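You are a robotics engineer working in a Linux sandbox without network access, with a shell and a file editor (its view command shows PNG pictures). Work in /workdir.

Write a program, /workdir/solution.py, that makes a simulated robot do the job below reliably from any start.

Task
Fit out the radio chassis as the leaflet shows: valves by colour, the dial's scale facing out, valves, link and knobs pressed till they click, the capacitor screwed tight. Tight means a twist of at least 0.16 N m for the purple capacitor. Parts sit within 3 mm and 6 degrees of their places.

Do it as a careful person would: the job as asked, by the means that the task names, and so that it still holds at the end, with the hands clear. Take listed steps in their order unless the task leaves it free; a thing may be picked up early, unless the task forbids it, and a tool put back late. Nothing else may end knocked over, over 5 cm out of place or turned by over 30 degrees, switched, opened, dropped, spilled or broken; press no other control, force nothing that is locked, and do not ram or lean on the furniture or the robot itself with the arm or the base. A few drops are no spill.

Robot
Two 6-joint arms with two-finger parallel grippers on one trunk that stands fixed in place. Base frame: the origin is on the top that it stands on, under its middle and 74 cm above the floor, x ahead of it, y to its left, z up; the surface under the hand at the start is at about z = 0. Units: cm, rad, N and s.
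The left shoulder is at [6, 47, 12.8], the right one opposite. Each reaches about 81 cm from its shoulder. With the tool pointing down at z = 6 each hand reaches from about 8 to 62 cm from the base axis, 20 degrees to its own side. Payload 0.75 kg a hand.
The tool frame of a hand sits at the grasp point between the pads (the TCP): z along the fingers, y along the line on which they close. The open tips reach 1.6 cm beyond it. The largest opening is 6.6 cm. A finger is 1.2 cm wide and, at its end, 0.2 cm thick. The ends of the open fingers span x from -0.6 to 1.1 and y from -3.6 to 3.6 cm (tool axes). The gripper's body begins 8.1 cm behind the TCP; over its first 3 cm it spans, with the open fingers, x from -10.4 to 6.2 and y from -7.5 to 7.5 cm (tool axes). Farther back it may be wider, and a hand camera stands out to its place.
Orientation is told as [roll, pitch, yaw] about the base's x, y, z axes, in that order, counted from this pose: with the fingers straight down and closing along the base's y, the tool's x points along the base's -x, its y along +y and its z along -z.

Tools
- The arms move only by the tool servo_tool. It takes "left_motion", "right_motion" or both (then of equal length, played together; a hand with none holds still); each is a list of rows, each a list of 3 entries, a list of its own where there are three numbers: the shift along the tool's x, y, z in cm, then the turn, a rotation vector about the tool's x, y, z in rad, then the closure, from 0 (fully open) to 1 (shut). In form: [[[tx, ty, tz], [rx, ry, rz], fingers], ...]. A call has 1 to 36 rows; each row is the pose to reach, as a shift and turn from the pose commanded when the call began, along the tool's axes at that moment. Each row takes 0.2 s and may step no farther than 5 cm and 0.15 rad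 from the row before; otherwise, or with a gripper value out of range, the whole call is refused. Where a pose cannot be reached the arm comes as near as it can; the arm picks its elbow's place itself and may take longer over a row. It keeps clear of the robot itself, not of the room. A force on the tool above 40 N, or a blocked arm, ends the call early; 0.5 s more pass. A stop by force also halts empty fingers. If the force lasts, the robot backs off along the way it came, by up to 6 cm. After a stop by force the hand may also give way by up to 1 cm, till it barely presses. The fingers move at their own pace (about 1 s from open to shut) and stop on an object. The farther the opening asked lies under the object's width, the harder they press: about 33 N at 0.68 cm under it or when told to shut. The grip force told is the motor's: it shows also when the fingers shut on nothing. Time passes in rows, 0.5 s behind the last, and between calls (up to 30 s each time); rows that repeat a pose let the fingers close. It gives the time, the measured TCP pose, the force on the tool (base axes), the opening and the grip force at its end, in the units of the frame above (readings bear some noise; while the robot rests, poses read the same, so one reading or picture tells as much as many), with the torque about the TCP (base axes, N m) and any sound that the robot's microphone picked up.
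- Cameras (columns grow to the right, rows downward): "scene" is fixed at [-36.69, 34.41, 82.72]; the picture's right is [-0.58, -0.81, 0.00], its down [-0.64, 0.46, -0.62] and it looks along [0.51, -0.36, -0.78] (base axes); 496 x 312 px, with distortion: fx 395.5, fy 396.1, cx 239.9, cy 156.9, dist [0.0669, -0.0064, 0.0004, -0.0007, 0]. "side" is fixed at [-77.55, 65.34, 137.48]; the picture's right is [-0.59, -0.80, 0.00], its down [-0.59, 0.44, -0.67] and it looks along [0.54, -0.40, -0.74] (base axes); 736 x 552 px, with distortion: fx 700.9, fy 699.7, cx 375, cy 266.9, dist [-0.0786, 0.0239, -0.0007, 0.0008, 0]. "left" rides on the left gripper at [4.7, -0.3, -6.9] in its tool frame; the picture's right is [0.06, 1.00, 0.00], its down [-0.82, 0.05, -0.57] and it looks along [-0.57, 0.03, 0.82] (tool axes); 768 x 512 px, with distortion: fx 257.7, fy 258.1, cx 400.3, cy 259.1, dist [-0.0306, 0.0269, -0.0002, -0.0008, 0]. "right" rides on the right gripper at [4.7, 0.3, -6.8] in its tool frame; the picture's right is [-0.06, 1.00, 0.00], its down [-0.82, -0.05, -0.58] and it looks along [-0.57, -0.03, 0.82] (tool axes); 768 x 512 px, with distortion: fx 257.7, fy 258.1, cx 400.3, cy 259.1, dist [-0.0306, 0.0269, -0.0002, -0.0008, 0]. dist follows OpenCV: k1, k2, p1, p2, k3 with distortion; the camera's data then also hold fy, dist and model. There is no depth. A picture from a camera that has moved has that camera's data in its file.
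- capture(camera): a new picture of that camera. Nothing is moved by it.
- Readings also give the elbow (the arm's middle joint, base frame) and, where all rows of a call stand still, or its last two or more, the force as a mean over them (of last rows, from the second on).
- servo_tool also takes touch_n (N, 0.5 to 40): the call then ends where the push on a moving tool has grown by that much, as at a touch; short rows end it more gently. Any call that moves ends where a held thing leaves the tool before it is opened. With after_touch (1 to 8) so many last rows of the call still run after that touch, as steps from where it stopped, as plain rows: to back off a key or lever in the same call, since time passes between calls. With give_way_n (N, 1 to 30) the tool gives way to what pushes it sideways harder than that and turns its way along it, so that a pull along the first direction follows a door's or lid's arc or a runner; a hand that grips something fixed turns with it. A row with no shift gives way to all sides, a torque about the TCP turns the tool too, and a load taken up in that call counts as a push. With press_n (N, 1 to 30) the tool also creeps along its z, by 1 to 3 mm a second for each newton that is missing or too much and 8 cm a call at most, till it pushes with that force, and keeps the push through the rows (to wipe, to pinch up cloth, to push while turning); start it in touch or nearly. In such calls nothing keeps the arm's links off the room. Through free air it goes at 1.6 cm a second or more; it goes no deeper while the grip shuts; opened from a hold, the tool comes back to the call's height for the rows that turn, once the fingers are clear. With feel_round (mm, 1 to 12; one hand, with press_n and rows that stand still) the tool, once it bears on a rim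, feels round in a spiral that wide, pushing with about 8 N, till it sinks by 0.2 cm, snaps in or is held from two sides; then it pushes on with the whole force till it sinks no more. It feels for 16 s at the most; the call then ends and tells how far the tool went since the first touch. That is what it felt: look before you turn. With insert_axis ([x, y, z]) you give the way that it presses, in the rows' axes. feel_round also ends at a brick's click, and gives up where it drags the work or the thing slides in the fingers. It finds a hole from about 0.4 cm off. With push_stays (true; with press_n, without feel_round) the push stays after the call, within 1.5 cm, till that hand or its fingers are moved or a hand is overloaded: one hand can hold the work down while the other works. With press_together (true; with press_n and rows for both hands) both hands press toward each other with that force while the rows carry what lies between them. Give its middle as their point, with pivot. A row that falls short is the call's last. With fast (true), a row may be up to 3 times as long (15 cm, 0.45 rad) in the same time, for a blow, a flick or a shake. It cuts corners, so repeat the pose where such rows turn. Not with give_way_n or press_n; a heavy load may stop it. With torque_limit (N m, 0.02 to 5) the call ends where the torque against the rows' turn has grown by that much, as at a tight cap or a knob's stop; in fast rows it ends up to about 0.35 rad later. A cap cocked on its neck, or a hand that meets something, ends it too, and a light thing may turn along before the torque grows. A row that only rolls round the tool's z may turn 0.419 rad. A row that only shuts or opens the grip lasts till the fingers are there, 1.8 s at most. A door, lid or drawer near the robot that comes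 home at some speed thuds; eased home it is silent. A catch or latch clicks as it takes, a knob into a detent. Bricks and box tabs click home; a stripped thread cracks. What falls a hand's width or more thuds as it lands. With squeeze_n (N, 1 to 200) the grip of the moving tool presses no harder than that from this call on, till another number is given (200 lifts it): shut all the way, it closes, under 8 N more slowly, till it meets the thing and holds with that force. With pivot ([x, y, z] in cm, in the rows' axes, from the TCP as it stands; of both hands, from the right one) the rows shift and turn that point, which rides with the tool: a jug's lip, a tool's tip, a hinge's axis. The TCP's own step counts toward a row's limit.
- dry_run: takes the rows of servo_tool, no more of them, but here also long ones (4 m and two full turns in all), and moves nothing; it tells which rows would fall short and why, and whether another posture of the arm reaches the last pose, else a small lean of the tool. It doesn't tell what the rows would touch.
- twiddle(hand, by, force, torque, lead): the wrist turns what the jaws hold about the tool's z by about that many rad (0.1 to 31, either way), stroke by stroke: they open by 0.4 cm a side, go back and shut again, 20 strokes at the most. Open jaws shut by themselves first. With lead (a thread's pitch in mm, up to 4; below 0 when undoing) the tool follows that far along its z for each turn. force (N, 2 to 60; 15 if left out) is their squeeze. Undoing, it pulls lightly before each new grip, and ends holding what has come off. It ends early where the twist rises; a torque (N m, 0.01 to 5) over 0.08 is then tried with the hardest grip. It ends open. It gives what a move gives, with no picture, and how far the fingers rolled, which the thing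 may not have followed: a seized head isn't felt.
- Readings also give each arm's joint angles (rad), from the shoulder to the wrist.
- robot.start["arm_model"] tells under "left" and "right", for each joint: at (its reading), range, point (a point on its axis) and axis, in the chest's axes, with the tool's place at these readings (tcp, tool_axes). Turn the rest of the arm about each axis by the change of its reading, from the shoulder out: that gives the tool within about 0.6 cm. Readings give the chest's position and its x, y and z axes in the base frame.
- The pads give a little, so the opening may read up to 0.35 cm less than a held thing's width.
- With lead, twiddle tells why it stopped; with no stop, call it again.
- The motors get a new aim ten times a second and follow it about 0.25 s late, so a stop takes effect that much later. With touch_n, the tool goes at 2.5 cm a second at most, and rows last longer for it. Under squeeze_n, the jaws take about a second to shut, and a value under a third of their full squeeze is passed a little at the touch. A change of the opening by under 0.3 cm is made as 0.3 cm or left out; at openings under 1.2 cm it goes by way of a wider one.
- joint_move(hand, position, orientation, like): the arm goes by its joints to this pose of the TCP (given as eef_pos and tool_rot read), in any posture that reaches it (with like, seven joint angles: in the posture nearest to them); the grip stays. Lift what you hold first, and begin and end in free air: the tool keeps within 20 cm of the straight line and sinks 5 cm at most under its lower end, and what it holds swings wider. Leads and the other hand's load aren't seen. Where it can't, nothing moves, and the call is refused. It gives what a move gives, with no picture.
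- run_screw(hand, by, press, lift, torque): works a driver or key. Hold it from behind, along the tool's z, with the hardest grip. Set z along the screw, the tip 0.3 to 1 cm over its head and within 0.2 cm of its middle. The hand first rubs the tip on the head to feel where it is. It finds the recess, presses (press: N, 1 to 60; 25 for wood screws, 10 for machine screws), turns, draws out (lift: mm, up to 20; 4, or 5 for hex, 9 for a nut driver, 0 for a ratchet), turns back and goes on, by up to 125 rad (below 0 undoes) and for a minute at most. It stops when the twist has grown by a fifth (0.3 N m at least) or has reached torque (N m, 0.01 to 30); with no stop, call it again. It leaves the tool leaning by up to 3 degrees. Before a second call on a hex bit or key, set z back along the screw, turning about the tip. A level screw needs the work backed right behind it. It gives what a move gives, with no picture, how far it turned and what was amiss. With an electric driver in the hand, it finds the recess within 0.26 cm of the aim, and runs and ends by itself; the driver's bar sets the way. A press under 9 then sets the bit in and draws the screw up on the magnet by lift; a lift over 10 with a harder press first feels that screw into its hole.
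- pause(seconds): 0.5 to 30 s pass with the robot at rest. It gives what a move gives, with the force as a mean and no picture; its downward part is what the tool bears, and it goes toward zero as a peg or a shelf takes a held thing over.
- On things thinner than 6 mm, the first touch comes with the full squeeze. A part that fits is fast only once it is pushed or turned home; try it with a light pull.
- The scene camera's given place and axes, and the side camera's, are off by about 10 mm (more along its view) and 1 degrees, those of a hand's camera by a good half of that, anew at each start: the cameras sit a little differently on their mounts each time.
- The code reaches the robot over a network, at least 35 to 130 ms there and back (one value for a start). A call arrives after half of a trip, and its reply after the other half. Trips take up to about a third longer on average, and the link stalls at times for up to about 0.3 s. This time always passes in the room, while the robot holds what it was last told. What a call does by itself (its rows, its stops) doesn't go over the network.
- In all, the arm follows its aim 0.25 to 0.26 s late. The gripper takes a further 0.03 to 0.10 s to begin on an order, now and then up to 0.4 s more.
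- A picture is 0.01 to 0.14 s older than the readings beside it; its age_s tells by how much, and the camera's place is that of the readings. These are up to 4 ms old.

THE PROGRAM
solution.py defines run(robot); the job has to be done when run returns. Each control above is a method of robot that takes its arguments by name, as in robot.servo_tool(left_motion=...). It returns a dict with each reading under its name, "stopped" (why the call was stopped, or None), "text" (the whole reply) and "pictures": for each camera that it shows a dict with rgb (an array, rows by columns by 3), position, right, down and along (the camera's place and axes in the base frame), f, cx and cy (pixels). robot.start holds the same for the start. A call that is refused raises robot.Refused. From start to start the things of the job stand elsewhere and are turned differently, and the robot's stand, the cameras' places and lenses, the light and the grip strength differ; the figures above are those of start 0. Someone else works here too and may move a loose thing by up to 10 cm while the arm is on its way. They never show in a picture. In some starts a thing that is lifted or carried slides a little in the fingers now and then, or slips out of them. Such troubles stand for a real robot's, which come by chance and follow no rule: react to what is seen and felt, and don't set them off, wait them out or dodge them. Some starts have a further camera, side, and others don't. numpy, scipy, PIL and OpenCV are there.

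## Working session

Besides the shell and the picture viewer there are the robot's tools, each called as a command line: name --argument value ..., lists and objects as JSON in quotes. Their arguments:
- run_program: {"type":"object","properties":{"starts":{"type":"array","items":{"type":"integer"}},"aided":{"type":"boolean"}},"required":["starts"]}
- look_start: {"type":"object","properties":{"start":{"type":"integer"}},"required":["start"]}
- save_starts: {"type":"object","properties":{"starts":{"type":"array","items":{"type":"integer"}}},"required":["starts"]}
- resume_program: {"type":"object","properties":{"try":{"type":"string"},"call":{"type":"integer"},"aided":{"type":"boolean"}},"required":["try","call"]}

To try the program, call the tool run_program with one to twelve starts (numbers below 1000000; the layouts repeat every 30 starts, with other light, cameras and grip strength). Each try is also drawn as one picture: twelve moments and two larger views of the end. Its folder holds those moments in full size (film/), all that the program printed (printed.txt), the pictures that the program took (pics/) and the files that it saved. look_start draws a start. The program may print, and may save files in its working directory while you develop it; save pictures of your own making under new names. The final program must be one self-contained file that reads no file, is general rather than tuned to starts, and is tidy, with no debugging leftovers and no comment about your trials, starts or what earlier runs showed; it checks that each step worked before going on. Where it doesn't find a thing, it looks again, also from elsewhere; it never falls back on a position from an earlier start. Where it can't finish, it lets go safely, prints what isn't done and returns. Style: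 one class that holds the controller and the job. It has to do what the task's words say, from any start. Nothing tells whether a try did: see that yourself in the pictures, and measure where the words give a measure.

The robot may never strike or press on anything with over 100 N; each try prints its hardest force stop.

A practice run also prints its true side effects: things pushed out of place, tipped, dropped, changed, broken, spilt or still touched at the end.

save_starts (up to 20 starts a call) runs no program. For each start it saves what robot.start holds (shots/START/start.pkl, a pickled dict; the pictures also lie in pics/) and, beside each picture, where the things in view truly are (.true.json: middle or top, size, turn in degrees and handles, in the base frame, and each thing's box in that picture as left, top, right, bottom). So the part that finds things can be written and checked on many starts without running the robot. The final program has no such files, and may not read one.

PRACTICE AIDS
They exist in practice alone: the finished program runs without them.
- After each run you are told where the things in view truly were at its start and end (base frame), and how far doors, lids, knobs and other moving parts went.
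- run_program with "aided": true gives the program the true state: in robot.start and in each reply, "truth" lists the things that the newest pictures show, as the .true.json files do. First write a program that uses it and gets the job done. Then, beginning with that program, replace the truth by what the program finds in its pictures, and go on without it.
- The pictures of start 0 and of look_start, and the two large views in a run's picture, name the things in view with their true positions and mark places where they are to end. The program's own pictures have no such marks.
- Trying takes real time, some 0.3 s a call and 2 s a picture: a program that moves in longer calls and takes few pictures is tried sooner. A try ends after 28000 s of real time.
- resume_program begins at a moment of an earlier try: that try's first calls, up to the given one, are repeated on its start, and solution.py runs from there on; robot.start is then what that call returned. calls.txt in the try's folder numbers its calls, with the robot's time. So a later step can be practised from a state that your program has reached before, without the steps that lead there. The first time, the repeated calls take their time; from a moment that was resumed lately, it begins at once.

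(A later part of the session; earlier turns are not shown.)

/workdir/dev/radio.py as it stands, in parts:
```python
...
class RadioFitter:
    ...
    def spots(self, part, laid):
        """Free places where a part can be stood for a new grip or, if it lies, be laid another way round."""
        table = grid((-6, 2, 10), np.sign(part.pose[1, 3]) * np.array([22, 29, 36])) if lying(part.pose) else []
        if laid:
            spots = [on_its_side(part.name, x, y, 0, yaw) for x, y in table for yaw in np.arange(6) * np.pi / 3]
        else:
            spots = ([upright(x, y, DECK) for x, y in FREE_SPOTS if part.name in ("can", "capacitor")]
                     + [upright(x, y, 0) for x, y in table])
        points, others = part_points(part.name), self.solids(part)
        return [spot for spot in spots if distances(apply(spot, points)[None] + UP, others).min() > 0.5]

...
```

```bash
cd /workdir; cat dev/src/7see.py dev/src/8find.py
```

```text
    # ---- seeing

    def snap(self, arm):
        """A picture from the hand's camera, with that camera's pose as the arm's model gives it."""
        picture = develop(self.call("capture", camera=arm.hand)["pictures"][arm.hand])
        picture.angles = self.joints(arm, picture.told @ inverse(arm.mount))
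        picture.arm, picture.gap = arm, self.gap(arm)
        picture.whole = picture.clear
        self.aim(picture)
        arm.picture = picture
        return picture

    def camera(self, arm):
        return arm.mount @ step(arm.camera_shift)

    def finger_mask(self, picture, gap):
        """Which pixels of a hand's picture the fingers leave free."""
        free = picture.whole.copy()
        for side in (1, -1):
            corners = np.vstack([FINGER, [[-3.5, 12, -7.5], [2.6, 12, -5.5]]]) + (0, gap / 2, 0)
            outline = pixels(picture, apply(inverse(self.camera(picture.arm)), corners * (1, side, 1))).astype(np.int32)
            cv2.fillPoly(free, [outline], 0)
            cv2.polylines(free, [outline], True, 0, 5)
        return free

    def aim(self, picture):
        picture.pose = self.true_pose(picture.arm, picture.angles) @ self.camera(picture.arm)
        picture.clear = self.finger_mask(picture, picture.gap)

    def marks_in_view(self, arm, pose, gap):
        """How many points of the chassis's outline the camera would see with the tool at pose."""
        camera = pose @ self.camera(arm)
        at = pixels(arm.picture, apply(inverse(camera), chassis_outline(camera[:3, 3])[:, :3]))
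        return int(sample(self.finger_mask(arm.picture, gap), at).sum())

    def fit_chassis(self, picture, guess, slack):
        """Fits the chassis's outline in a picture, beginning with a guess at the camera's pose."""
        hand = guess @ inverse(self.camera(picture.arm))

        def posed(values):
            return hand @ step(values) @ self.camera(picture.arm)

        spread, reaches = slack * np.repeat((0.15, 0.006), 3), (14, 10) * (slack > 2) + (6, 4, 3, 2, 2)
        fit = fit_outline(picture, chassis_outline, lambda values: inverse(posed(values)), spread, reaches)
        fit.pose = posed(fit.values)
        return fit

    def sight_chassis(self, picture, slack):
        """Corrects the picture's pose by the chassis's rings, and keeps it for the arm's calibration."""
        fit = self.fit_chassis(picture, picture.pose, slack)
        if fit.share < 0.5:         # the chassis may have been nudged
            around = np.arange(-1.2, 1.3, 0.8)
            wide = [self.fit_chassis(picture, shifted(picture.pose, shift), 5) for shift in grid(around, around, [0])]
            other = self.fit_chassis(picture, max(wide, key=lambda each: each.hits).pose, slack)
            fit = other if other.share > 0.5 and other.hits > 1.6 * fit.hits else fit
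        if fit.hits < 25 or fit.share < 0.2:
            return False
        picture.pose = fit.pose
        wobble = np.diag(np.array([0.05, 0.05, 0.05, 0.002, 0.002, 0.002]) ** 2)
        doubt = np.linalg.inv(fit.information + np.diag([1, 1, 1, 400, 400, 400]) * 0.1) + wobble
        picture.arm.sightings.append((picture.angles, picture.pose, np.linalg.cholesky(np.linalg.inv(doubt)).T))
        return True

    def calibrate(self, arm):
        """Fits the arm's errors to all its sightings of the chassis."""
        back = inverse(self.camera(arm))
        spread = np.array([0.02, 0.012, 0.012, 0.04, 0.03, 0.07, 0.004, 0.004, 0.004, 0.6, 0.6, 0.15])

        def misses(errors):
            return np.array([weight @ six(inverse(pose @ back) @ self.true_pose(arm, angles, errors))
                             for angles, pose, weight in arm.sightings])

        miss = misses(arm.errors)
        slopes = np.stack([misses(arm.errors + 0.01 * e) - miss for e in np.diag(spread)], -1) * 100
        for _ in range(3):
            change = np.zeros(12)
            for _ in range(8):
                trust = (1 + ((miss + slopes @ change) ** 2).sum(1) / 30) ** -0.5
                rows, wanted = (slopes * trust[:, None, None]).reshape(-1, 12), (miss * trust[:, None]).ravel()
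                change = -np.linalg.solve(rows.T @ rows + np.eye(12), rows.T @ wanted + arm.errors / spread)
            arm.errors = arm.errors + change * spread
            miss = misses(arm.errors)

    def calibrate_camera(self, arm, pictures):
        """Finds the camera's true place on the hand from the outline of the open fingers."""
        mean = SimpleNamespace(**vars(pictures[0]))
        mean.rgb, mean.clear = np.mean([picture.rgb for picture in pictures], 0), mean.whole
        rows = finger_outline(mean.gap)
        shifts = grid(np.arange(-1.6, 1.7, 0.1), np.arange(-1.6, 1.7, 0.1), np.arange(-2.4, 2.5, 0.15))
        points = apply(inverse(arm.mount), rows[:, :3])
        inward = np.cross(rows[:, 3:6] @ arm.mount[:3, :3], points)
        inward *= 0.1 / np.linalg.norm(inward, axis=1, keepdims=True)
        logs = np.log(mean.rgb @ LUMA + 8).astype(np.float32)
        inside, outside = (sample(logs, pixels(mean, points + k * inward - shifts[:, None])) for k in (1, -1))
        first = np.r_[shifts[np.minimum(outside - inside, 0.8).sum(1).argmax()], 0, 0, 0]
        fit = fit_outline(mean, lambda eye: rows, lambda v: inverse(arm.mount @ step(first + v)),
                          [0.5, 0.5, 0.5, 0.005, 0.005, 0.005])
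        if fit.share < 0.5:
            raise Trouble("the fingers are not seen")
        arm.camera_shift = first + fit.values

    def find_chassis(self, picture):
        """Searches the picture for the row of coloured rings; gives how the chassis lies from its guess."""
        rows = np.vstack([circle((*place, DECK), 2.35, 10, RING_STEPS[name]) for name, place in SOCKETS.items()])
        inward = 0.45 * np.cross(UP, rows[:, 3:6])
        logs, places = np.log(picture.rgb + 8), grid(np.arange(-12, 12, 0.5), np.arange(-18, 18, 0.5), [0])
        best = (0, None)
        for yaw, rise in itertools.product(np.arange(-0.24, 0.25, 0.04), (-1, 0, 1)):
            turned = upright(0, 0, rise, yaw)
            inner, outer = (pixels(picture, apply(inverse(picture.pose), apply(turned, rows[:, :3] + k * inward)
                                                  + places[:, None])) for k in (1, -1))
            miss = np.linalg.norm(sample(logs, inner) - sample(logs, outer) - rows[:, 6:9], axis=2)
            match = np.clip(0.7 - miss / np.linalg.norm(rows[:, 6:9], axis=1), 0, 1) * sample(picture.clear, inner)
            score = np.sqrt(match.reshape(len(places), len(SOCKETS), -1).mean(2)).mean(1)
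            if score.max() > best[0]:
                best = (score.max(), shifted(turned, places[score.argmax()]))
        return best[1] if best[0] > 0.3 else None

    def learn_arm(self, arm, first):
        """Looks at the chassis from several sides, to learn where it stands and how the arm errs."""
        self.park(self.other(arm))
        side, pictures = arm.side, [develop(self.robot.start["pictures"][arm.hand])]
        pictures[0].whole, pictures[0].gap = pictures[0].clear, self.robot.start[arm.hand + "_finger_gap"]
        for x, y in ((18, 12), (24, 20), (14, 4), (26, 6)):
            self.travel(arm, self.base @ tool((x, side * y, 23), 0, -0.25))
            pictures.append(self.snap(arm))
            found = self.find_chassis(pictures[-1])
            if found is not None:
                break
        else:
            raise Trouble("the chassis is not found")
        if first:
            self.base = inverse(frame(found[:3, 3] * (1, 1, 0))) @ self.base
            found = frame(found[:3, 3] * UP, found[:3, :3])
            self.aim(pictures[-1])
        pictures[-1].pose = inverse(found) @ pictures[-1].pose
        self.sight_chassis(pictures[-1], 10)
        self.calibrate_camera(arm, pictures)
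        self.calibrate(arm)
        middle = self.base[1, 3]
        for x, y, z, yaw, lean in ((-3, 16, 17, -0.7, -0.1), (2, 5, 16, 0.6, -0.2), (-2, 3, 14, 0, 0.1),
                                   (3, 12, 22, -1.2, -0.1), (-1, 22, 19, -0.3, -0.35)):
            self.travel(arm, tool((x, side * y + middle * (0.6 if side * middle > 0 else 0), z), side * yaw, lean))
            pictures.append(self.snap(arm))
            if self.sight_chassis(pictures[-1], 5):
                self.calibrate(arm)
        self.calibrate_camera(arm, pictures)
        if len(arm.sightings) < 3:
            raise Trouble("the chassis is seen too seldom to calibrate the arm")
        self.calibrate(arm)
        return pictures[1:]

    def refer(self, picture):
        """Lets the arm go by the chassis as this picture shows it, until it next travels."""
        guess = picture.pose
        picture.clear = picture.clear.copy()
        for part in self.parts:
            pose = next((self.where(arm) @ arm.held for arm in self.arms.values() if arm.part is part), part.pose)
            corners = apply(inverse(guess) @ pose, part_points(part.name) * (1.15, 1.15, 1))
            if corners[:, 2].min() > 0.5:
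                cv2.fillConvexPoly(picture.clear, cv2.convexHull(pixels(picture, corners).astype(np.int32)), 0)
        seen = self.sight_chassis(picture, 1.9)
        picture.arm.local = rigid(picture.pose @ inverse(guess) @ picture.arm.local)
        picture.clear = self.finger_mask(picture, picture.gap)
        return seen

    def survey(self, arm, round_=0, closely=False):
        """Pictures of an arm's side of the table; each round looks from elsewhere."""
        self.park(self.other(arm))
        pictures = []
        yaw, higher = arm.side * (0, -0.6, 0.5)[round_ % 3], 2 * (round_ % 3)
        for x, y in CLOSE_VIEWS if closely else WIDE_VIEWS:
            place = (x + higher, arm.side * (y - higher), 17 if closely else 22 + higher)
            with contextlib.suppress(Trouble):
                self.travel(arm, self.base @ tool(place, yaw, -0.2))
                pictures.append(self.snap(arm))
                if closely:
                    self.refer(pictures[-1])
        return pictures

    def area(self, xs, ys):
        return np.array([xs, ys]) + self.base[:2, 3:]

    def missing(self, name):
        return sum(step_name == name for step_name, _ in STEPS) - sum(part.name == name for part in self.parts)

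    def vacant(self, name, pose):
        """Whether a part could be at pose, given all that is known to be elsewhere."""
        middle = apply(pose, KINDS[name].height / 2 * UP)
        return distances(middle[None, None], self.solids()[1:]).min() > 0.4 * KINDS[name].width

    def candidates(self, pictures, name, rests, key, area, least):
        """Yields the poses, each with its merit, at which the pictures show a part in one of its rests."""
        for score, pose in search(pictures, name, rests, key, 0.33, area):
            views = [picture for picture in pictures if in_view(picture, name, pose) > 0.7]
            if score > 0.12 and views and self.vacant(name, pose):
                pose, rating = max((relocate(picture, name, pose, 1.2) for picture in views), key=lambda each: each[1])
                merit = min(score, 0.55) + rating
                if rating > 0.24 and merit > least:
                    yield merit, shifted(pose, (rests[0] - pose)[2, 3] * UP)

    def tops(self):
        """What a part may have fallen on, each as its height and its area."""
        yield 0, self.area((-8, 45), (-56, 56))
        yield DECK, [(-10, 10), (-17, 17)]
        if "valve block" in self.fixtures:
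            yield 2, self.fixtures["valve block"].pose[:2, 3:] + (-11, 11)

    def seek(self, pictures, name, fallen):
        """Adds the missing parts of a kind that the pictures show; with fallen, also those that are off their stands."""
        paint, height, foot = SIGNS[name]
        yaws = {"can": np.arange(6) * np.pi / 12, "dial": np.arange(96) * np.pi / 48}.get(name, [0])

        def standing(z, area, least):
            rests = [upright(0, 0, z, yaw) for yaw in yaws]
            return self.candidates(pictures, name, rests, (paint, z + height - foot), area, least)

        found = list(standing(foot, next(self.tops())[1], 0.5))
        for z, area in self.tops() if fallen and name in FALLEN else ():
            side_paint, least = FALLEN[name]
            rests = [on_its_side(name, 0, 0, z, yaw) for yaw in np.arange(48) * np.pi / 24]
            found += self.candidates(pictures, name, rests, (side_paint, z + 0.9 * KINDS[name].width), area, least)
            found += standing(z, area, least) if z != foot else ()
        for _, pose in sorted(found, key=lambda each: -each[0]):
            if self.missing(name) and self.vacant(name, pose):
                self.parts.append(SimpleNamespace(name=name, pose=pose, fitted=False))
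                if lying(pose) and name not in ("shield", *VALVES):
                    self.examine(self.parts[-1])

    def examine(self, part):
        """Looks at a lying part from both ends, where there is room, to tell its top from its foot."""
        middle, axis = apply(part.pose, KINDS[part.name].height / 2 * UP), part.pose[:3, 2]
        poses, ratings = [part.pose, end_for_end(part.name, part.pose)], np.zeros(2)
        arm = self.arms["left" if middle[1] > self.base[1, 3] else "right"]
        self.park(self.other(arm))
        for out in (axis, -axis):
            goals = (tool((*(middle + away * out)[:2], height), np.arctan2(-out[1], -out[0]))
                     for away, height in ((13, 13), (9, 9), (11, 16)))
            for goal in goals:
                with contextlib.suppress(Trouble):
                    if distances(apply(goal, self.body(arm))[None], self.solids()).min() > 1:
                        self.travel(arm, goal)
                        picture = self.snap(arm)
                        ratings += [relocate(picture, part.name, pose, 1.2)[1] for pose in poses]
                        break
        part.pose = poses[ratings.argmax()]

    def seek_leaflet(self, pictures):
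        rests = [upright(0, 0, 0, yaw) for yaw in np.arange(-0.5, 0.51, 0.04)]
        score, pose = next(search(pictures, "leaflet", rests, ("paper", 6), 1, self.area((28, 48), (-30, 30))))
        if score > 0.4:
            self.fixtures["leaflet"] = Solid(pose @ LEANING @ frame((0.5, 0, 0)), (1, 42, 30))

    def take_stock(self, pictures, fallen=False):
        if "leaflet" not in self.fixtures:
            self.seek_leaflet(pictures)
        for name in SIGNS:
            if self.missing(name):
                self.seek(pictures, name, fallen)
        for part in self.parts:
            if part.name == "dial":
                self.fixtures.setdefault("dial block", Solid(shifted(part.pose, -part.pose[2, 3] * UP), (4.5, 14.5, 2)))
        plugs = [part.pose[:2, 3] for part in self.parts if part.name in SOCKETS]
        if len(plugs) == len(SOCKETS):
            middle, size, degrees = cv2.minAreaRect(np.float32(plugs))
            stand = Solid(upright(*middle, 0, np.radians(degrees)), (*np.add(size, 6), 1.4))
            self.fixtures.setdefault("valve block", stand)

    def get_ready(self):
        """Calibrates both arms and finds all parts, looking again while some are missing."""
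        pictures = []
        for hand in ("right", "left"):
            self.learn_arm(self.arms[hand], hand == "right")
            pictures += self.survey(self.arms[hand])
        self.take_stock(pictures)
        for round_ in (1, 2):
            if any(map(self.missing, SIGNS)) or "leaflet" not in self.fixtures:
                self.take_stock([picture for arm in self.arms.values() for picture in self.survey(arm, round_)])

    def look_around(self, name, plan, round_):
        """Looks for a part that is missing, first on the side where it was last."""
        arms = sorted(self.arms.values(), key=lambda arm: plan is None or arm is not plan.arm)
        for arm, closely in itertools.product(arms, (False, True)):
            if self.missing(name):
                self.take_stock(self.survey(arm, round_, closely), fallen=True)

    def lose(self, part):
        self.parts = [other for other in self.parts if other is not part]
        return Trouble(f"the {part.name} is not where it was")

    def sight_held(self, picture):
        """Notes how the held part has moved in the fingers, and whether it is still there."""
        arm, here = picture.arm, self.where(picture.arm)
        name, kind, pose = arm.part.name, KINDS[arm.part.name], here @ arm.held
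        if self.gap(arm) < 0.6 * kind.gap:
            raise Trouble(f"the {name} has slipped out")
        pivot = frame(apply(here, PAD), spin((0, 0, heading(here))))
        if name == "dial":
            arm.held = rigid(inverse(here) @ self.sight_dial(picture, pose, pivot))
            return
        spread = [0.1, 0.07, 0.1, 0.008, 0.015, 0.01 if kind.turns <= 4 else 1e-5]
        taken, fall = here @ arm.taken, kind.height - kind.hold + 0.3

        def sought(start, ahead, down, tilt=0.0, margin=0.0):
            shifts = grid(np.arange(-ahead, ahead + 0.01, 0.08), [0], np.arange(-down, 0.31, 0.06))
            tilts = grid([0], np.arange(-tilt, tilt + 0.01, 0.08), [0])
            return locate(picture, name, start, pivot, spread, shifts, tilts, margin)

        def better(other):
            return other if other[1] > max(rating + 0.1, SURE) else (found, rating)

        found, rating = sought(pose, 0.16, 0.42, margin=0.08)
        found, rating = better(sought(taken, 0.16, fall))
        if rating < (SEEN if arm.jolted else 0.15):
            found, rating = better(sought(taken, 0.16, fall, 0.4))
        if rating < SEEN and self.gap(arm) < kind.gap - 0.25:       # it is held off its middle
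            moved = sought(taken, 2.64, fall, 0.16)
            for _ in range(2):
                moved = sought(moved[0], 0.32, 0.42, 0.08)
            found, rating = better(moved)
        if rating > FAINT:
            arm.held = rigid(inverse(here) @ found)

    def sight_dial(self, picture, pose, pivot):
        """The held dial's pose: within its plane as the watching hand sees it, and across as its own hand does."""
        watcher = self.other(picture.arm)
        if watcher.post == "watching":
            view = self.snap(watcher)
            self.refer(view)
            found, rating = locate(view, "dial", pose, pivot, [0.2, 1e-3, 0.2, 1e-5, 0.03, 1e-5],
                                   grid(np.arange(-1.2, 1.3, 0.15), [0], np.arange(-1.95, 0.8, 0.15)),
                                   grid([0], np.arange(-12, 13) * 0.03, [0]), 0.03)
            pose = found if rating > FAINT else pose
        found, rating = locate(picture, "dial", pose, pivot, [1e-3, 0.1, 1e-3, 0.006, 1e-5, 0.02],
                               grid([0], np.arange(-0.2, 0.21, 0.02), [0]),
                               grid([0], [0], np.arange(-3, 4) * 0.01), 0.03)
        return found if rating > FAINT else pose

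    def is_home(self, arm, part):
        """Looks at a part that was let go. Where it plainly sits too high or askew, notes that."""
        picture, seat = self.snap(arm), part.pose
        self.refer(picture)
        shifts = grid(np.arange(-0.4, 0.41, 0.1), np.arange(-0.4, 0.41, 0.1), np.arange(-0.2, 3, 0.15))
        spread = [0.1, 0.1, 0.1, 1e-5, 1e-5, 0.05 if KINDS[part.name].turns <= 4 else 1e-5]
        pose, rating = locate(picture, part.name, seat, seat, spread, shifts, margin=0.1)
        if rating < 0.12 and not self.clicked:
            raise self.lose(part)
        points = part_points(part.name)
        if rating < SEEN or abs(apply(pose, points) - apply(seat, points)).max() < 0.5:
            return True
        part.pose = pose
        return False
```

```bash
cd /workdir; cat dev/src/9job.py; cat dev/solution_log.py; cat dev/drop.py; cat dev/summ.sh
```

```text
    # ---- handling parts

    def checked(self, reply):
        if reply["stopped"]:
            raise Trouble(reply["stopped"])

    def take(self, plan):
        """Looks at the part from close by, comes down round it, looks again, grips it and lifts it."""
        arm, part, kind = plan.arm, plan.part, KINDS[plan.part.name]
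        self.grip(arm, kind.width + PLAY)
        self.travel(arm, shifted(plan.pick @ plan.grasp, plan.lift * UP))
        for _ in range(4):
            pose, rating = relocate(self.snap(arm), part.name, plan.pick, 1.2)
            miss = np.linalg.norm((pose - plan.pick)[:2, 3])
            if rating < (SEEN if miss > 0.6 else FAINT):
                raise self.lose(part)
            part.pose = plan.pick = pose
            if miss < 0.4:
                break
            self.checked(self.move(arm, shifted(pose @ plan.grasp, plan.lift * UP)))
        goal = plan.pick @ plan.grasp
        self.checked(self.move(arm, shifted(goal, plan.lift * UP), shifted(goal, 0.2 * UP), stride=1, touch_n=22))
        self.settle(arm, goal, 0.1)
        if np.linalg.norm((self.where(arm) - goal)[:3, 3]) > 0.6:
            raise Trouble(f"the hand does not get down to the {part.name}")
        pose, rating = relocate(self.snap(arm), part.name, plan.pick, 0.45)
        if rating > FAINT:
            part.pose = plan.pick = pose
        self.settle(arm, plan.pick @ plan.grasp, 0.1)
        held = inverse(self.where(arm)) @ plan.pick
        self.grip(arm, 0, squeeze_n=200)
        if abs(self.gap(arm) - kind.gap) > (0.2 if part.name == "dial" else 0.5):
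            raise self.lose(part)
        held[1, 3] = 0
        arm.part, arm.held, arm.taken, arm.jolted = part, held, held, False
        self.checked(self.move(arm, shifted(self.where(arm), 2 * UP), stride=0.5))
        self.checked(self.move(arm, shifted(plan.pick @ plan.grasp, plan.lift * UP)))
        self.sight_held(self.snap(arm))

    def carrying(self, arm, foot, height):
        """The tool's pose that has the held part upright over foot, at a height."""
        return shifted(foot, (height - foot[2, 3]) * UP) @ inverse(arm.held)

    def align(self, arm, foot, height):
        """Brings the held part over foot, going by what the camera shows of the part and the chassis."""
        for look in range(4):
            picture = self.snap(arm)
            self.refer(picture)
            self.sight_held(picture)
            miss = np.linalg.norm((self.where(arm) @ arm.held - foot)[:2, 3])
            self.settle(arm, self.carrying(arm, foot, height), 0.05)
            if look and miss < 0.15:
                return

    def foot_height(self, arm):
        return (self.where(arm) @ arm.held)[2, 3]

    def sink(self, arm, foot, height):
        """Lowers the held part in short steps. Tells whether it got down without being caught."""
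        start = self.foot_height(arm)
        for level in np.linspace(start, height, int(abs(start - height) / 1.1) + 2)[1:]:
            self.checked(self.move(arm, self.carrying(arm, foot, level), stride=0.3, free=False))
            if self.foot_height(arm) > level + 0.35:
                return False
        return True

    def press(self, arm, foot, force):
        pose = self.carrying(arm, foot, self.foot_height(arm))
        return self.push(arm, pose, force, (pose @ arm.held)[:3, 3])

    def seat(self, arm, foot, plan, firmly):
        """Lowers the held part onto foot and presses it home, but not hard while it seems to stand on a rim."""
        spring, self.clicked = KINDS[plan.part.name].spring, False
        self.align(arm, foot, plan.hover)
        if not plan.final:
            self.sink(arm, foot, foot[2, 3] - 0.6)
            self.press(arm, foot, 3)
            return self.foot_height(arm) < foot[2, 3] + 0.9
        if not self.sink(arm, foot, spring or foot[2, 3] + 0.2):
            return False
        for force in (8, 13, 17, 21, 25, 29) if spring else ():
            above = self.foot_height(arm) - foot[2, 3]
            amiss = force > 13 and (above < -0.3 or above > 0.68 and not firmly)
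            if self.clicked or amiss or self.press(arm, foot, force)["stopped"]:
                break
        self.press(arm, foot, 4)
        return self.clicked if spring else self.foot_height(arm) < foot[2, 3] + 0.45

    def slot_in(self, arm, foot, plan):
        """Lets the dial's near end into its post first and draws it up to that post's back, then levels it."""
        near = np.sign(self.shoulder(arm)[1] - foot[1, 3])
        loose, snug, level = (foot @ frame((0, near * shift, 0), spin((-tilt * near, 0, 0)))
                              for shift, tilt in ((-0.35, 0.16), (0.25, 0.16), (0.27, 0)))

        def corners_under(height):
            self.sight_held(self.snap(arm))
            return apply(self.where(arm) @ arm.held, [(0, -6, 0), (0, 6, 0)])[:, 2].max() < height

        self.align(arm, loose, plan.hover)
        if not self.sink(arm, loose, 6.9):
            return False
        self.settle(arm, self.carrying(arm, snug, 6.9), 0.1, 2)
        self.checked(self.move(arm, self.carrying(arm, level, 5.8), stride=0.2, free=False))
        if not corners_under(6.7):
            return False
        self.checked(self.move(arm, *(self.carrying(arm, foot, z) for z in (5.3, 4.4)), stride=0.2, free=False))
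        for force in (8, 4):
            self.press(arm, foot, force)
        return corners_under(5.2)

    def roll(self, arm, angles, end, force=0, **options):
        """Turns the wrist alone, with the other joints at angles and pressing down with force."""
        turns = np.linspace(self.joints(arm)[5], end, int(abs(end - self.joints(arm)[5]) / 0.14) + 2)[1:]
        if not force:
            return self.play(arm, [np.r_[angles[:5], turn] for turn in turns])
        load = self.load(arm, angles, -force * UP, np.array([*STUD, DECK]))
        aim = angles + load + np.clip(load / 0.003, -1, 1) * self.slack(arm, angles)[0]
        return self.command(arm, [np.r_[aim[:5], turn] for turn in turns], **options)

    def screw(self, arm):
        """Runs the capacitor down with a light grip, then tightens it in small steps with the hardest."""
        kind, here = KINDS["capacitor"], self.where(arm)
        angles = self.angles_near(arm, tool((*STUD, here[2, 3]), heading(here)), self.joints(arm))
        clockwise = -np.sign(self.forward(arm, angles)[1][5, 5])

        def regrip(turn, squeeze):
            self.rest(arm)
            self.grip(arm, kind.width + PLAY)
            self.roll(arm, angles, turn)
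            self.settle(arm, self.true_pose(arm, np.r_[angles[:5], turn]))
            self.grip(arm, 0, squeeze_n=squeeze)
            if abs(self.gap(arm) - kind.gap) > 0.4:
                raise Trouble("the capacitor is not in the fingers")

        for _ in range(9):
            if self.roll(arm, angles, 2.8 * clockwise, 4, torque_limit=0.1)["stopped"]:
                regrip(-0.5 * clockwise, 200)
                twists = []
                while len(twists) < 16 and max(twists, default=0) < 0.36:
                    reply = self.command(arm, [self.joints(arm) + arm.lead + (0, 0, 0, 0, 0, 0.03 * clockwise)])
                    twists.append(reply[arm.hand + "_moment"][2])
                if max(twists) >= 0.36 or np.mean(twists[-4:]) > 0.24:
                    self.rest(arm)
                    return
            regrip(-2.8 * clockwise, 10)
        raise Trouble("the capacitor does not tighten")

    def release(self, arm, foot):
        """Opens the fingers and rises clear of the part, which stays at foot."""
        part, kind = arm.part, KINDS[arm.part.name]
        self.grip(arm, kind.width + PLAY)
        part.pose, arm.part = foot, None
        self.rise(arm, kind.height - kind.hold + 3)

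    def rise(self, arm, by):
        """Goes straight up, by less where the arm does not reach so high."""
        here = self.where(arm)
        for share in (1, 0.7, 0.4):
            with contextlib.suppress(Trouble):
                self.move(arm, shifted(here, share * min(by, self.headroom(arm, here) + 1) * UP), stride=1)
                return

    def put(self, plan):
        """Brings the held part to its seat, feeling round for the way in if it is caught."""
        arm, part, watcher = plan.arm, plan.part, self.other(plan.arm)
        if part.name == "dial":
            self.watch(watcher)
        self.travel(arm, self.carrying(arm, plan.seat, plan.hover + 0.6))
        for attempt, shift in enumerate([0, 0, *(0.25 * np.exp(2.4j * np.arange(5)))]):
            foot = shifted(plan.seat, (shift.real, shift.imag, 0))
            if self.slot_in(arm, foot, plan) if part.name == "dial" else self.seat(arm, foot, plan, attempt % 3 == 1):
                break
            arm.jolted = attempt > 0
            clear = shifted(self.where(arm), (plan.hover - self.foot_height(arm)) * UP)
            self.checked(self.move(arm, clear, stride=0.5))
        else:
            raise Trouble(f"the {part.name} does not go in")
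        rest = plan.seat
        if part.name == "capacitor" and plan.final:
            self.screw(arm)
            rest = shifted(rest, -0.4 * UP)
        self.release(arm, rest)
        part.fitted = (plan.final and self.is_home(watcher if watcher.post == "watching" else arm, part)
                       and (self.clicked or not KINDS[part.name].spring))

    def let_go(self, plan):
        """Frees a hand after trouble: what it still holds is set down where it came from, or else right below."""
        arm, kind = plan.arm, KINDS[plan.part.name]
        if arm.part is not None and self.gap(arm) > 0.6 * kind.gap and arm.closure == 1:
            with contextlib.suppress(Trouble):
                self.travel(arm, self.carrying(arm, plan.pick, plan.pick[2, 3] + plan.lift))
                self.sight_held(self.snap(arm))
                self.settle(arm, self.carrying(arm, plan.pick, plan.pick[2, 3] + 2.5))
            here = self.where(arm)
            self.move(arm, shifted(here, (plan.pick[2, 3] - self.foot_height(arm)) * UP), stride=0.4, touch_n=14)
            self.release(arm, self.where(arm) @ arm.held)
        else:
            if arm.part is not None:        # what has slipped out over its seat is sought there first
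                arm.part.pose = plan.seat
                if np.linalg.norm((self.where(arm) @ arm.held - plan.seat)[:2, 3]) > 1.5:
                    self.lose(arm.part)
            arm.part = None
            self.grip(arm, kind.width + PLAY)
            self.rise(arm, 5)

    # ---- the job

    def fit(self, name, place):
        """Puts a part of a kind into its place, trying again after trouble."""
        reason = None
        for attempt in range(10):
            plan = None
            try:
                plan = self.choose(name, upright(*place, KINDS[name].seat))
                self.take(plan)
                self.put(plan)
                if plan.part.fitted:
                    return
                if plan.final:
                    raise Trouble(f"the {name} is not home")
            except Trouble as trouble:
                reason = trouble
                if plan is not None:
                    plan.arm.setbacks.append(self.where(plan.arm))
                    self.let_go(plan)
                self.look_around(name, plan, attempt)
        raise reason or Trouble(f"the {name} does not get to its place")

    def work(self):
        steps = list(STEPS)
        try:
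            self.get_ready()
            while steps:
                self.fit(*steps[0])
                del steps[0]
        except (Trouble, self.robot.Refused) as trouble:
            print(f"Stopped: {trouble}. Not fitted: {', '.join(name for name, _ in steps)}.")
        else:
            print("The chassis is fitted out.")
        for arm in self.arms.values():
            with contextlib.suppress(Trouble, self.robot.Refused):
                self.park(arm)


def run(robot):
    RadioFitter(robot).work()
import sys; sys.path.insert(0,'/workdir/dev')
from aid import *
def run(robot): Log(robot).work()
"""development: lets parts fall somewhere on their way, forgets them, and then does the job"""
from aid import *
class Drop(Log):
    early=(); during=(); surveys=3
    def drop(s,plan):
        arm=plan.arm; r=s.rng; u=r.uniform(-.15,1.5); goal=s.carrying(arm,plan.seat,plan.hover+.6)
        if u>1: a=r.uniform(0,6.28); s.travel(arm,shifted(goal,r.uniform(.7,1.8)*np.array([np.cos(a),np.sin(a),0])))
        elif u>0:
            path=s.route(arm,s.where(arm),goal,s.joints(arm),s.body(arm),s.solids(arm.part)); s.play(arm,path[:max(1,int(u*len(path)))])
        say('DROP',plan.part.name,f'{u:.2f}',(s.where(arm)@arm.held)[:3,3]); s.grip(arm,KINDS[plan.part.name].width+PLAY); s.call('pause',seconds=2)
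    def get_ready(s):
        super().get_ready(); s.rng=np.random.default_rng(int(abs(s.parts[0].pose[0,3])*1000)); s.todo=list(s.during(s.rng) if callable(s.during) else s.during)
        if s.resume or not s.early: return
        for name in s.early:
            plan=None
            try:
                plan=s.choose(name,upright(*dict(STEPS)[name],KINDS[name].seat)); s.take(plan); s.drop(plan)
                s.lose(plan.part); plan.arm.part=None; s.rise(plan.arm,8)
            except Trouble as e:
                say('no drop',name,e)
                if plan: s.let_go(plan)
        for k in range(s.surveys):
            for arm in s.arms.values(): s.survey(arm,k); s.survey(arm,k,True)
    def put(s,plan):
        if plan.part.name in s.todo:
            s.todo.remove(plan.part.name); s.drop(plan); plan.arm.closure=1.; s.grip(plan.arm,0) if 0 else None; plan.arm.closure=0.3
            raise Trouble('dropped')
        super().put(plan)
    def fit(s,name,place):
        try: super().fit(name,place)
        except Trouble as e: say('FAILED',name,e)
for d in /workdir/runs/$1_*; do echo "== $(basename $d) $(tail -1 $d/say.txt | cut -c1-80) fails: $(grep -c 'seat False\|slot False' $d/say.txt)"; awk '/^STEP/{s=$3} /seat False|slot False/{c[s]++} /TROUBLE|Traceback|refer False/{print "   "s": "substr($0,1,90)} END{for(k in c) printf "   %s:%d",k,c[k]; print ""}' $d/say.txt; done
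```

```bash
cd /workdir; cp -r dev/src dev/src_fallen; for f in 1head 3w_look 4solid 8find; do cp /tmp/src_029/$f.py dev/src/$f.py; done
sed -i 's/on_its_side(part.name, x, y, 0, yaw)/on_its_side(part.name, x, y, yaw)/' dev/src/6plan.py
python dev/build.py; diff -r /tmp/src_029 dev/src; python -m pyflakes dev/radio.py 2>&1 | head; awk 'length>120' dev/radio.py | head; cp dev/radio.py solution.py; cp -r dev/src /tmp/src_032; cp solution.py /tmp/solution_032.py; python -c "import solution; print('ok')"
```

```text
diff -r /tmp/src_029/5arm.py dev/src/5arm.py
36,38c36,40
<     def joints(self, arm):
<         """Joint angles that give the pose as read, which is told more finely than they are."""
<         return self.solve(arm, self.read_pose(arm), np.array(self.state[arm.hand + "_joint angles"])[JOINTS])
---
>     def joints(self, arm, pose=None):
>         """Joint angles that give the pose as read, which is told more finely than they are, or a pose close to it."""
>         read = np.array(self.state[arm.hand + "_joint angles"])[JOINTS]
>         angles = self.solve(arm, self.read_pose(arm) if pose is None else pose, read)
>         return read if angles is None or abs(angles - read)[2] > 0.03 else angles
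92a95,100
>     def angles_near(self, arm, goal, near):
>         angles = self.angles_for(arm, goal, near)
>         if angles is None:
>             raise Trouble("the way is out of reach")
>         return angles
> 
154c162
<         angles = self.angles_for(arm, pose, self.joints(arm))
---
>         angles = self.angles_near(arm, pose, self.joints(arm))
176,178c184
<             angles = self.angles_for(arm, pose, angles)
<             if angles is None:
<                 raise Trouble("the way is out of reach")
---
>             angles = self.angles_near(arm, pose, angles)
diff -r /tmp/src_029/6plan.py dev/src/6plan.py
61a62,63
>         if self.joints(arm)[2] < 0.4:       # no way can be planned from a straight elbow
>             self.play(arm, [self.joints(arm) + (0, -0.15, 0.3, 0, -0.15, 0)])
diff -r /tmp/src_029/7see.py dev/src/7see.py
6,7c6
<         near = self.joints(arm)
<         picture.angles = self.solve(arm, picture.told @ inverse(arm.mount), near)
---
>         picture.angles = self.joints(arm, picture.told @ inverse(arm.mount))
diff -r /tmp/src_029/9job.py dev/src/9job.py
123c123
<         angles = self.angles_for(arm, tool((*STUD, here[2, 3]), heading(here)), self.joints(arm))
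---
>         angles = self.angles_near(arm, tool((*STUD, here[2, 3]), heading(here)), self.joints(arm))
python3.13: No module named pyflakes
ok
```

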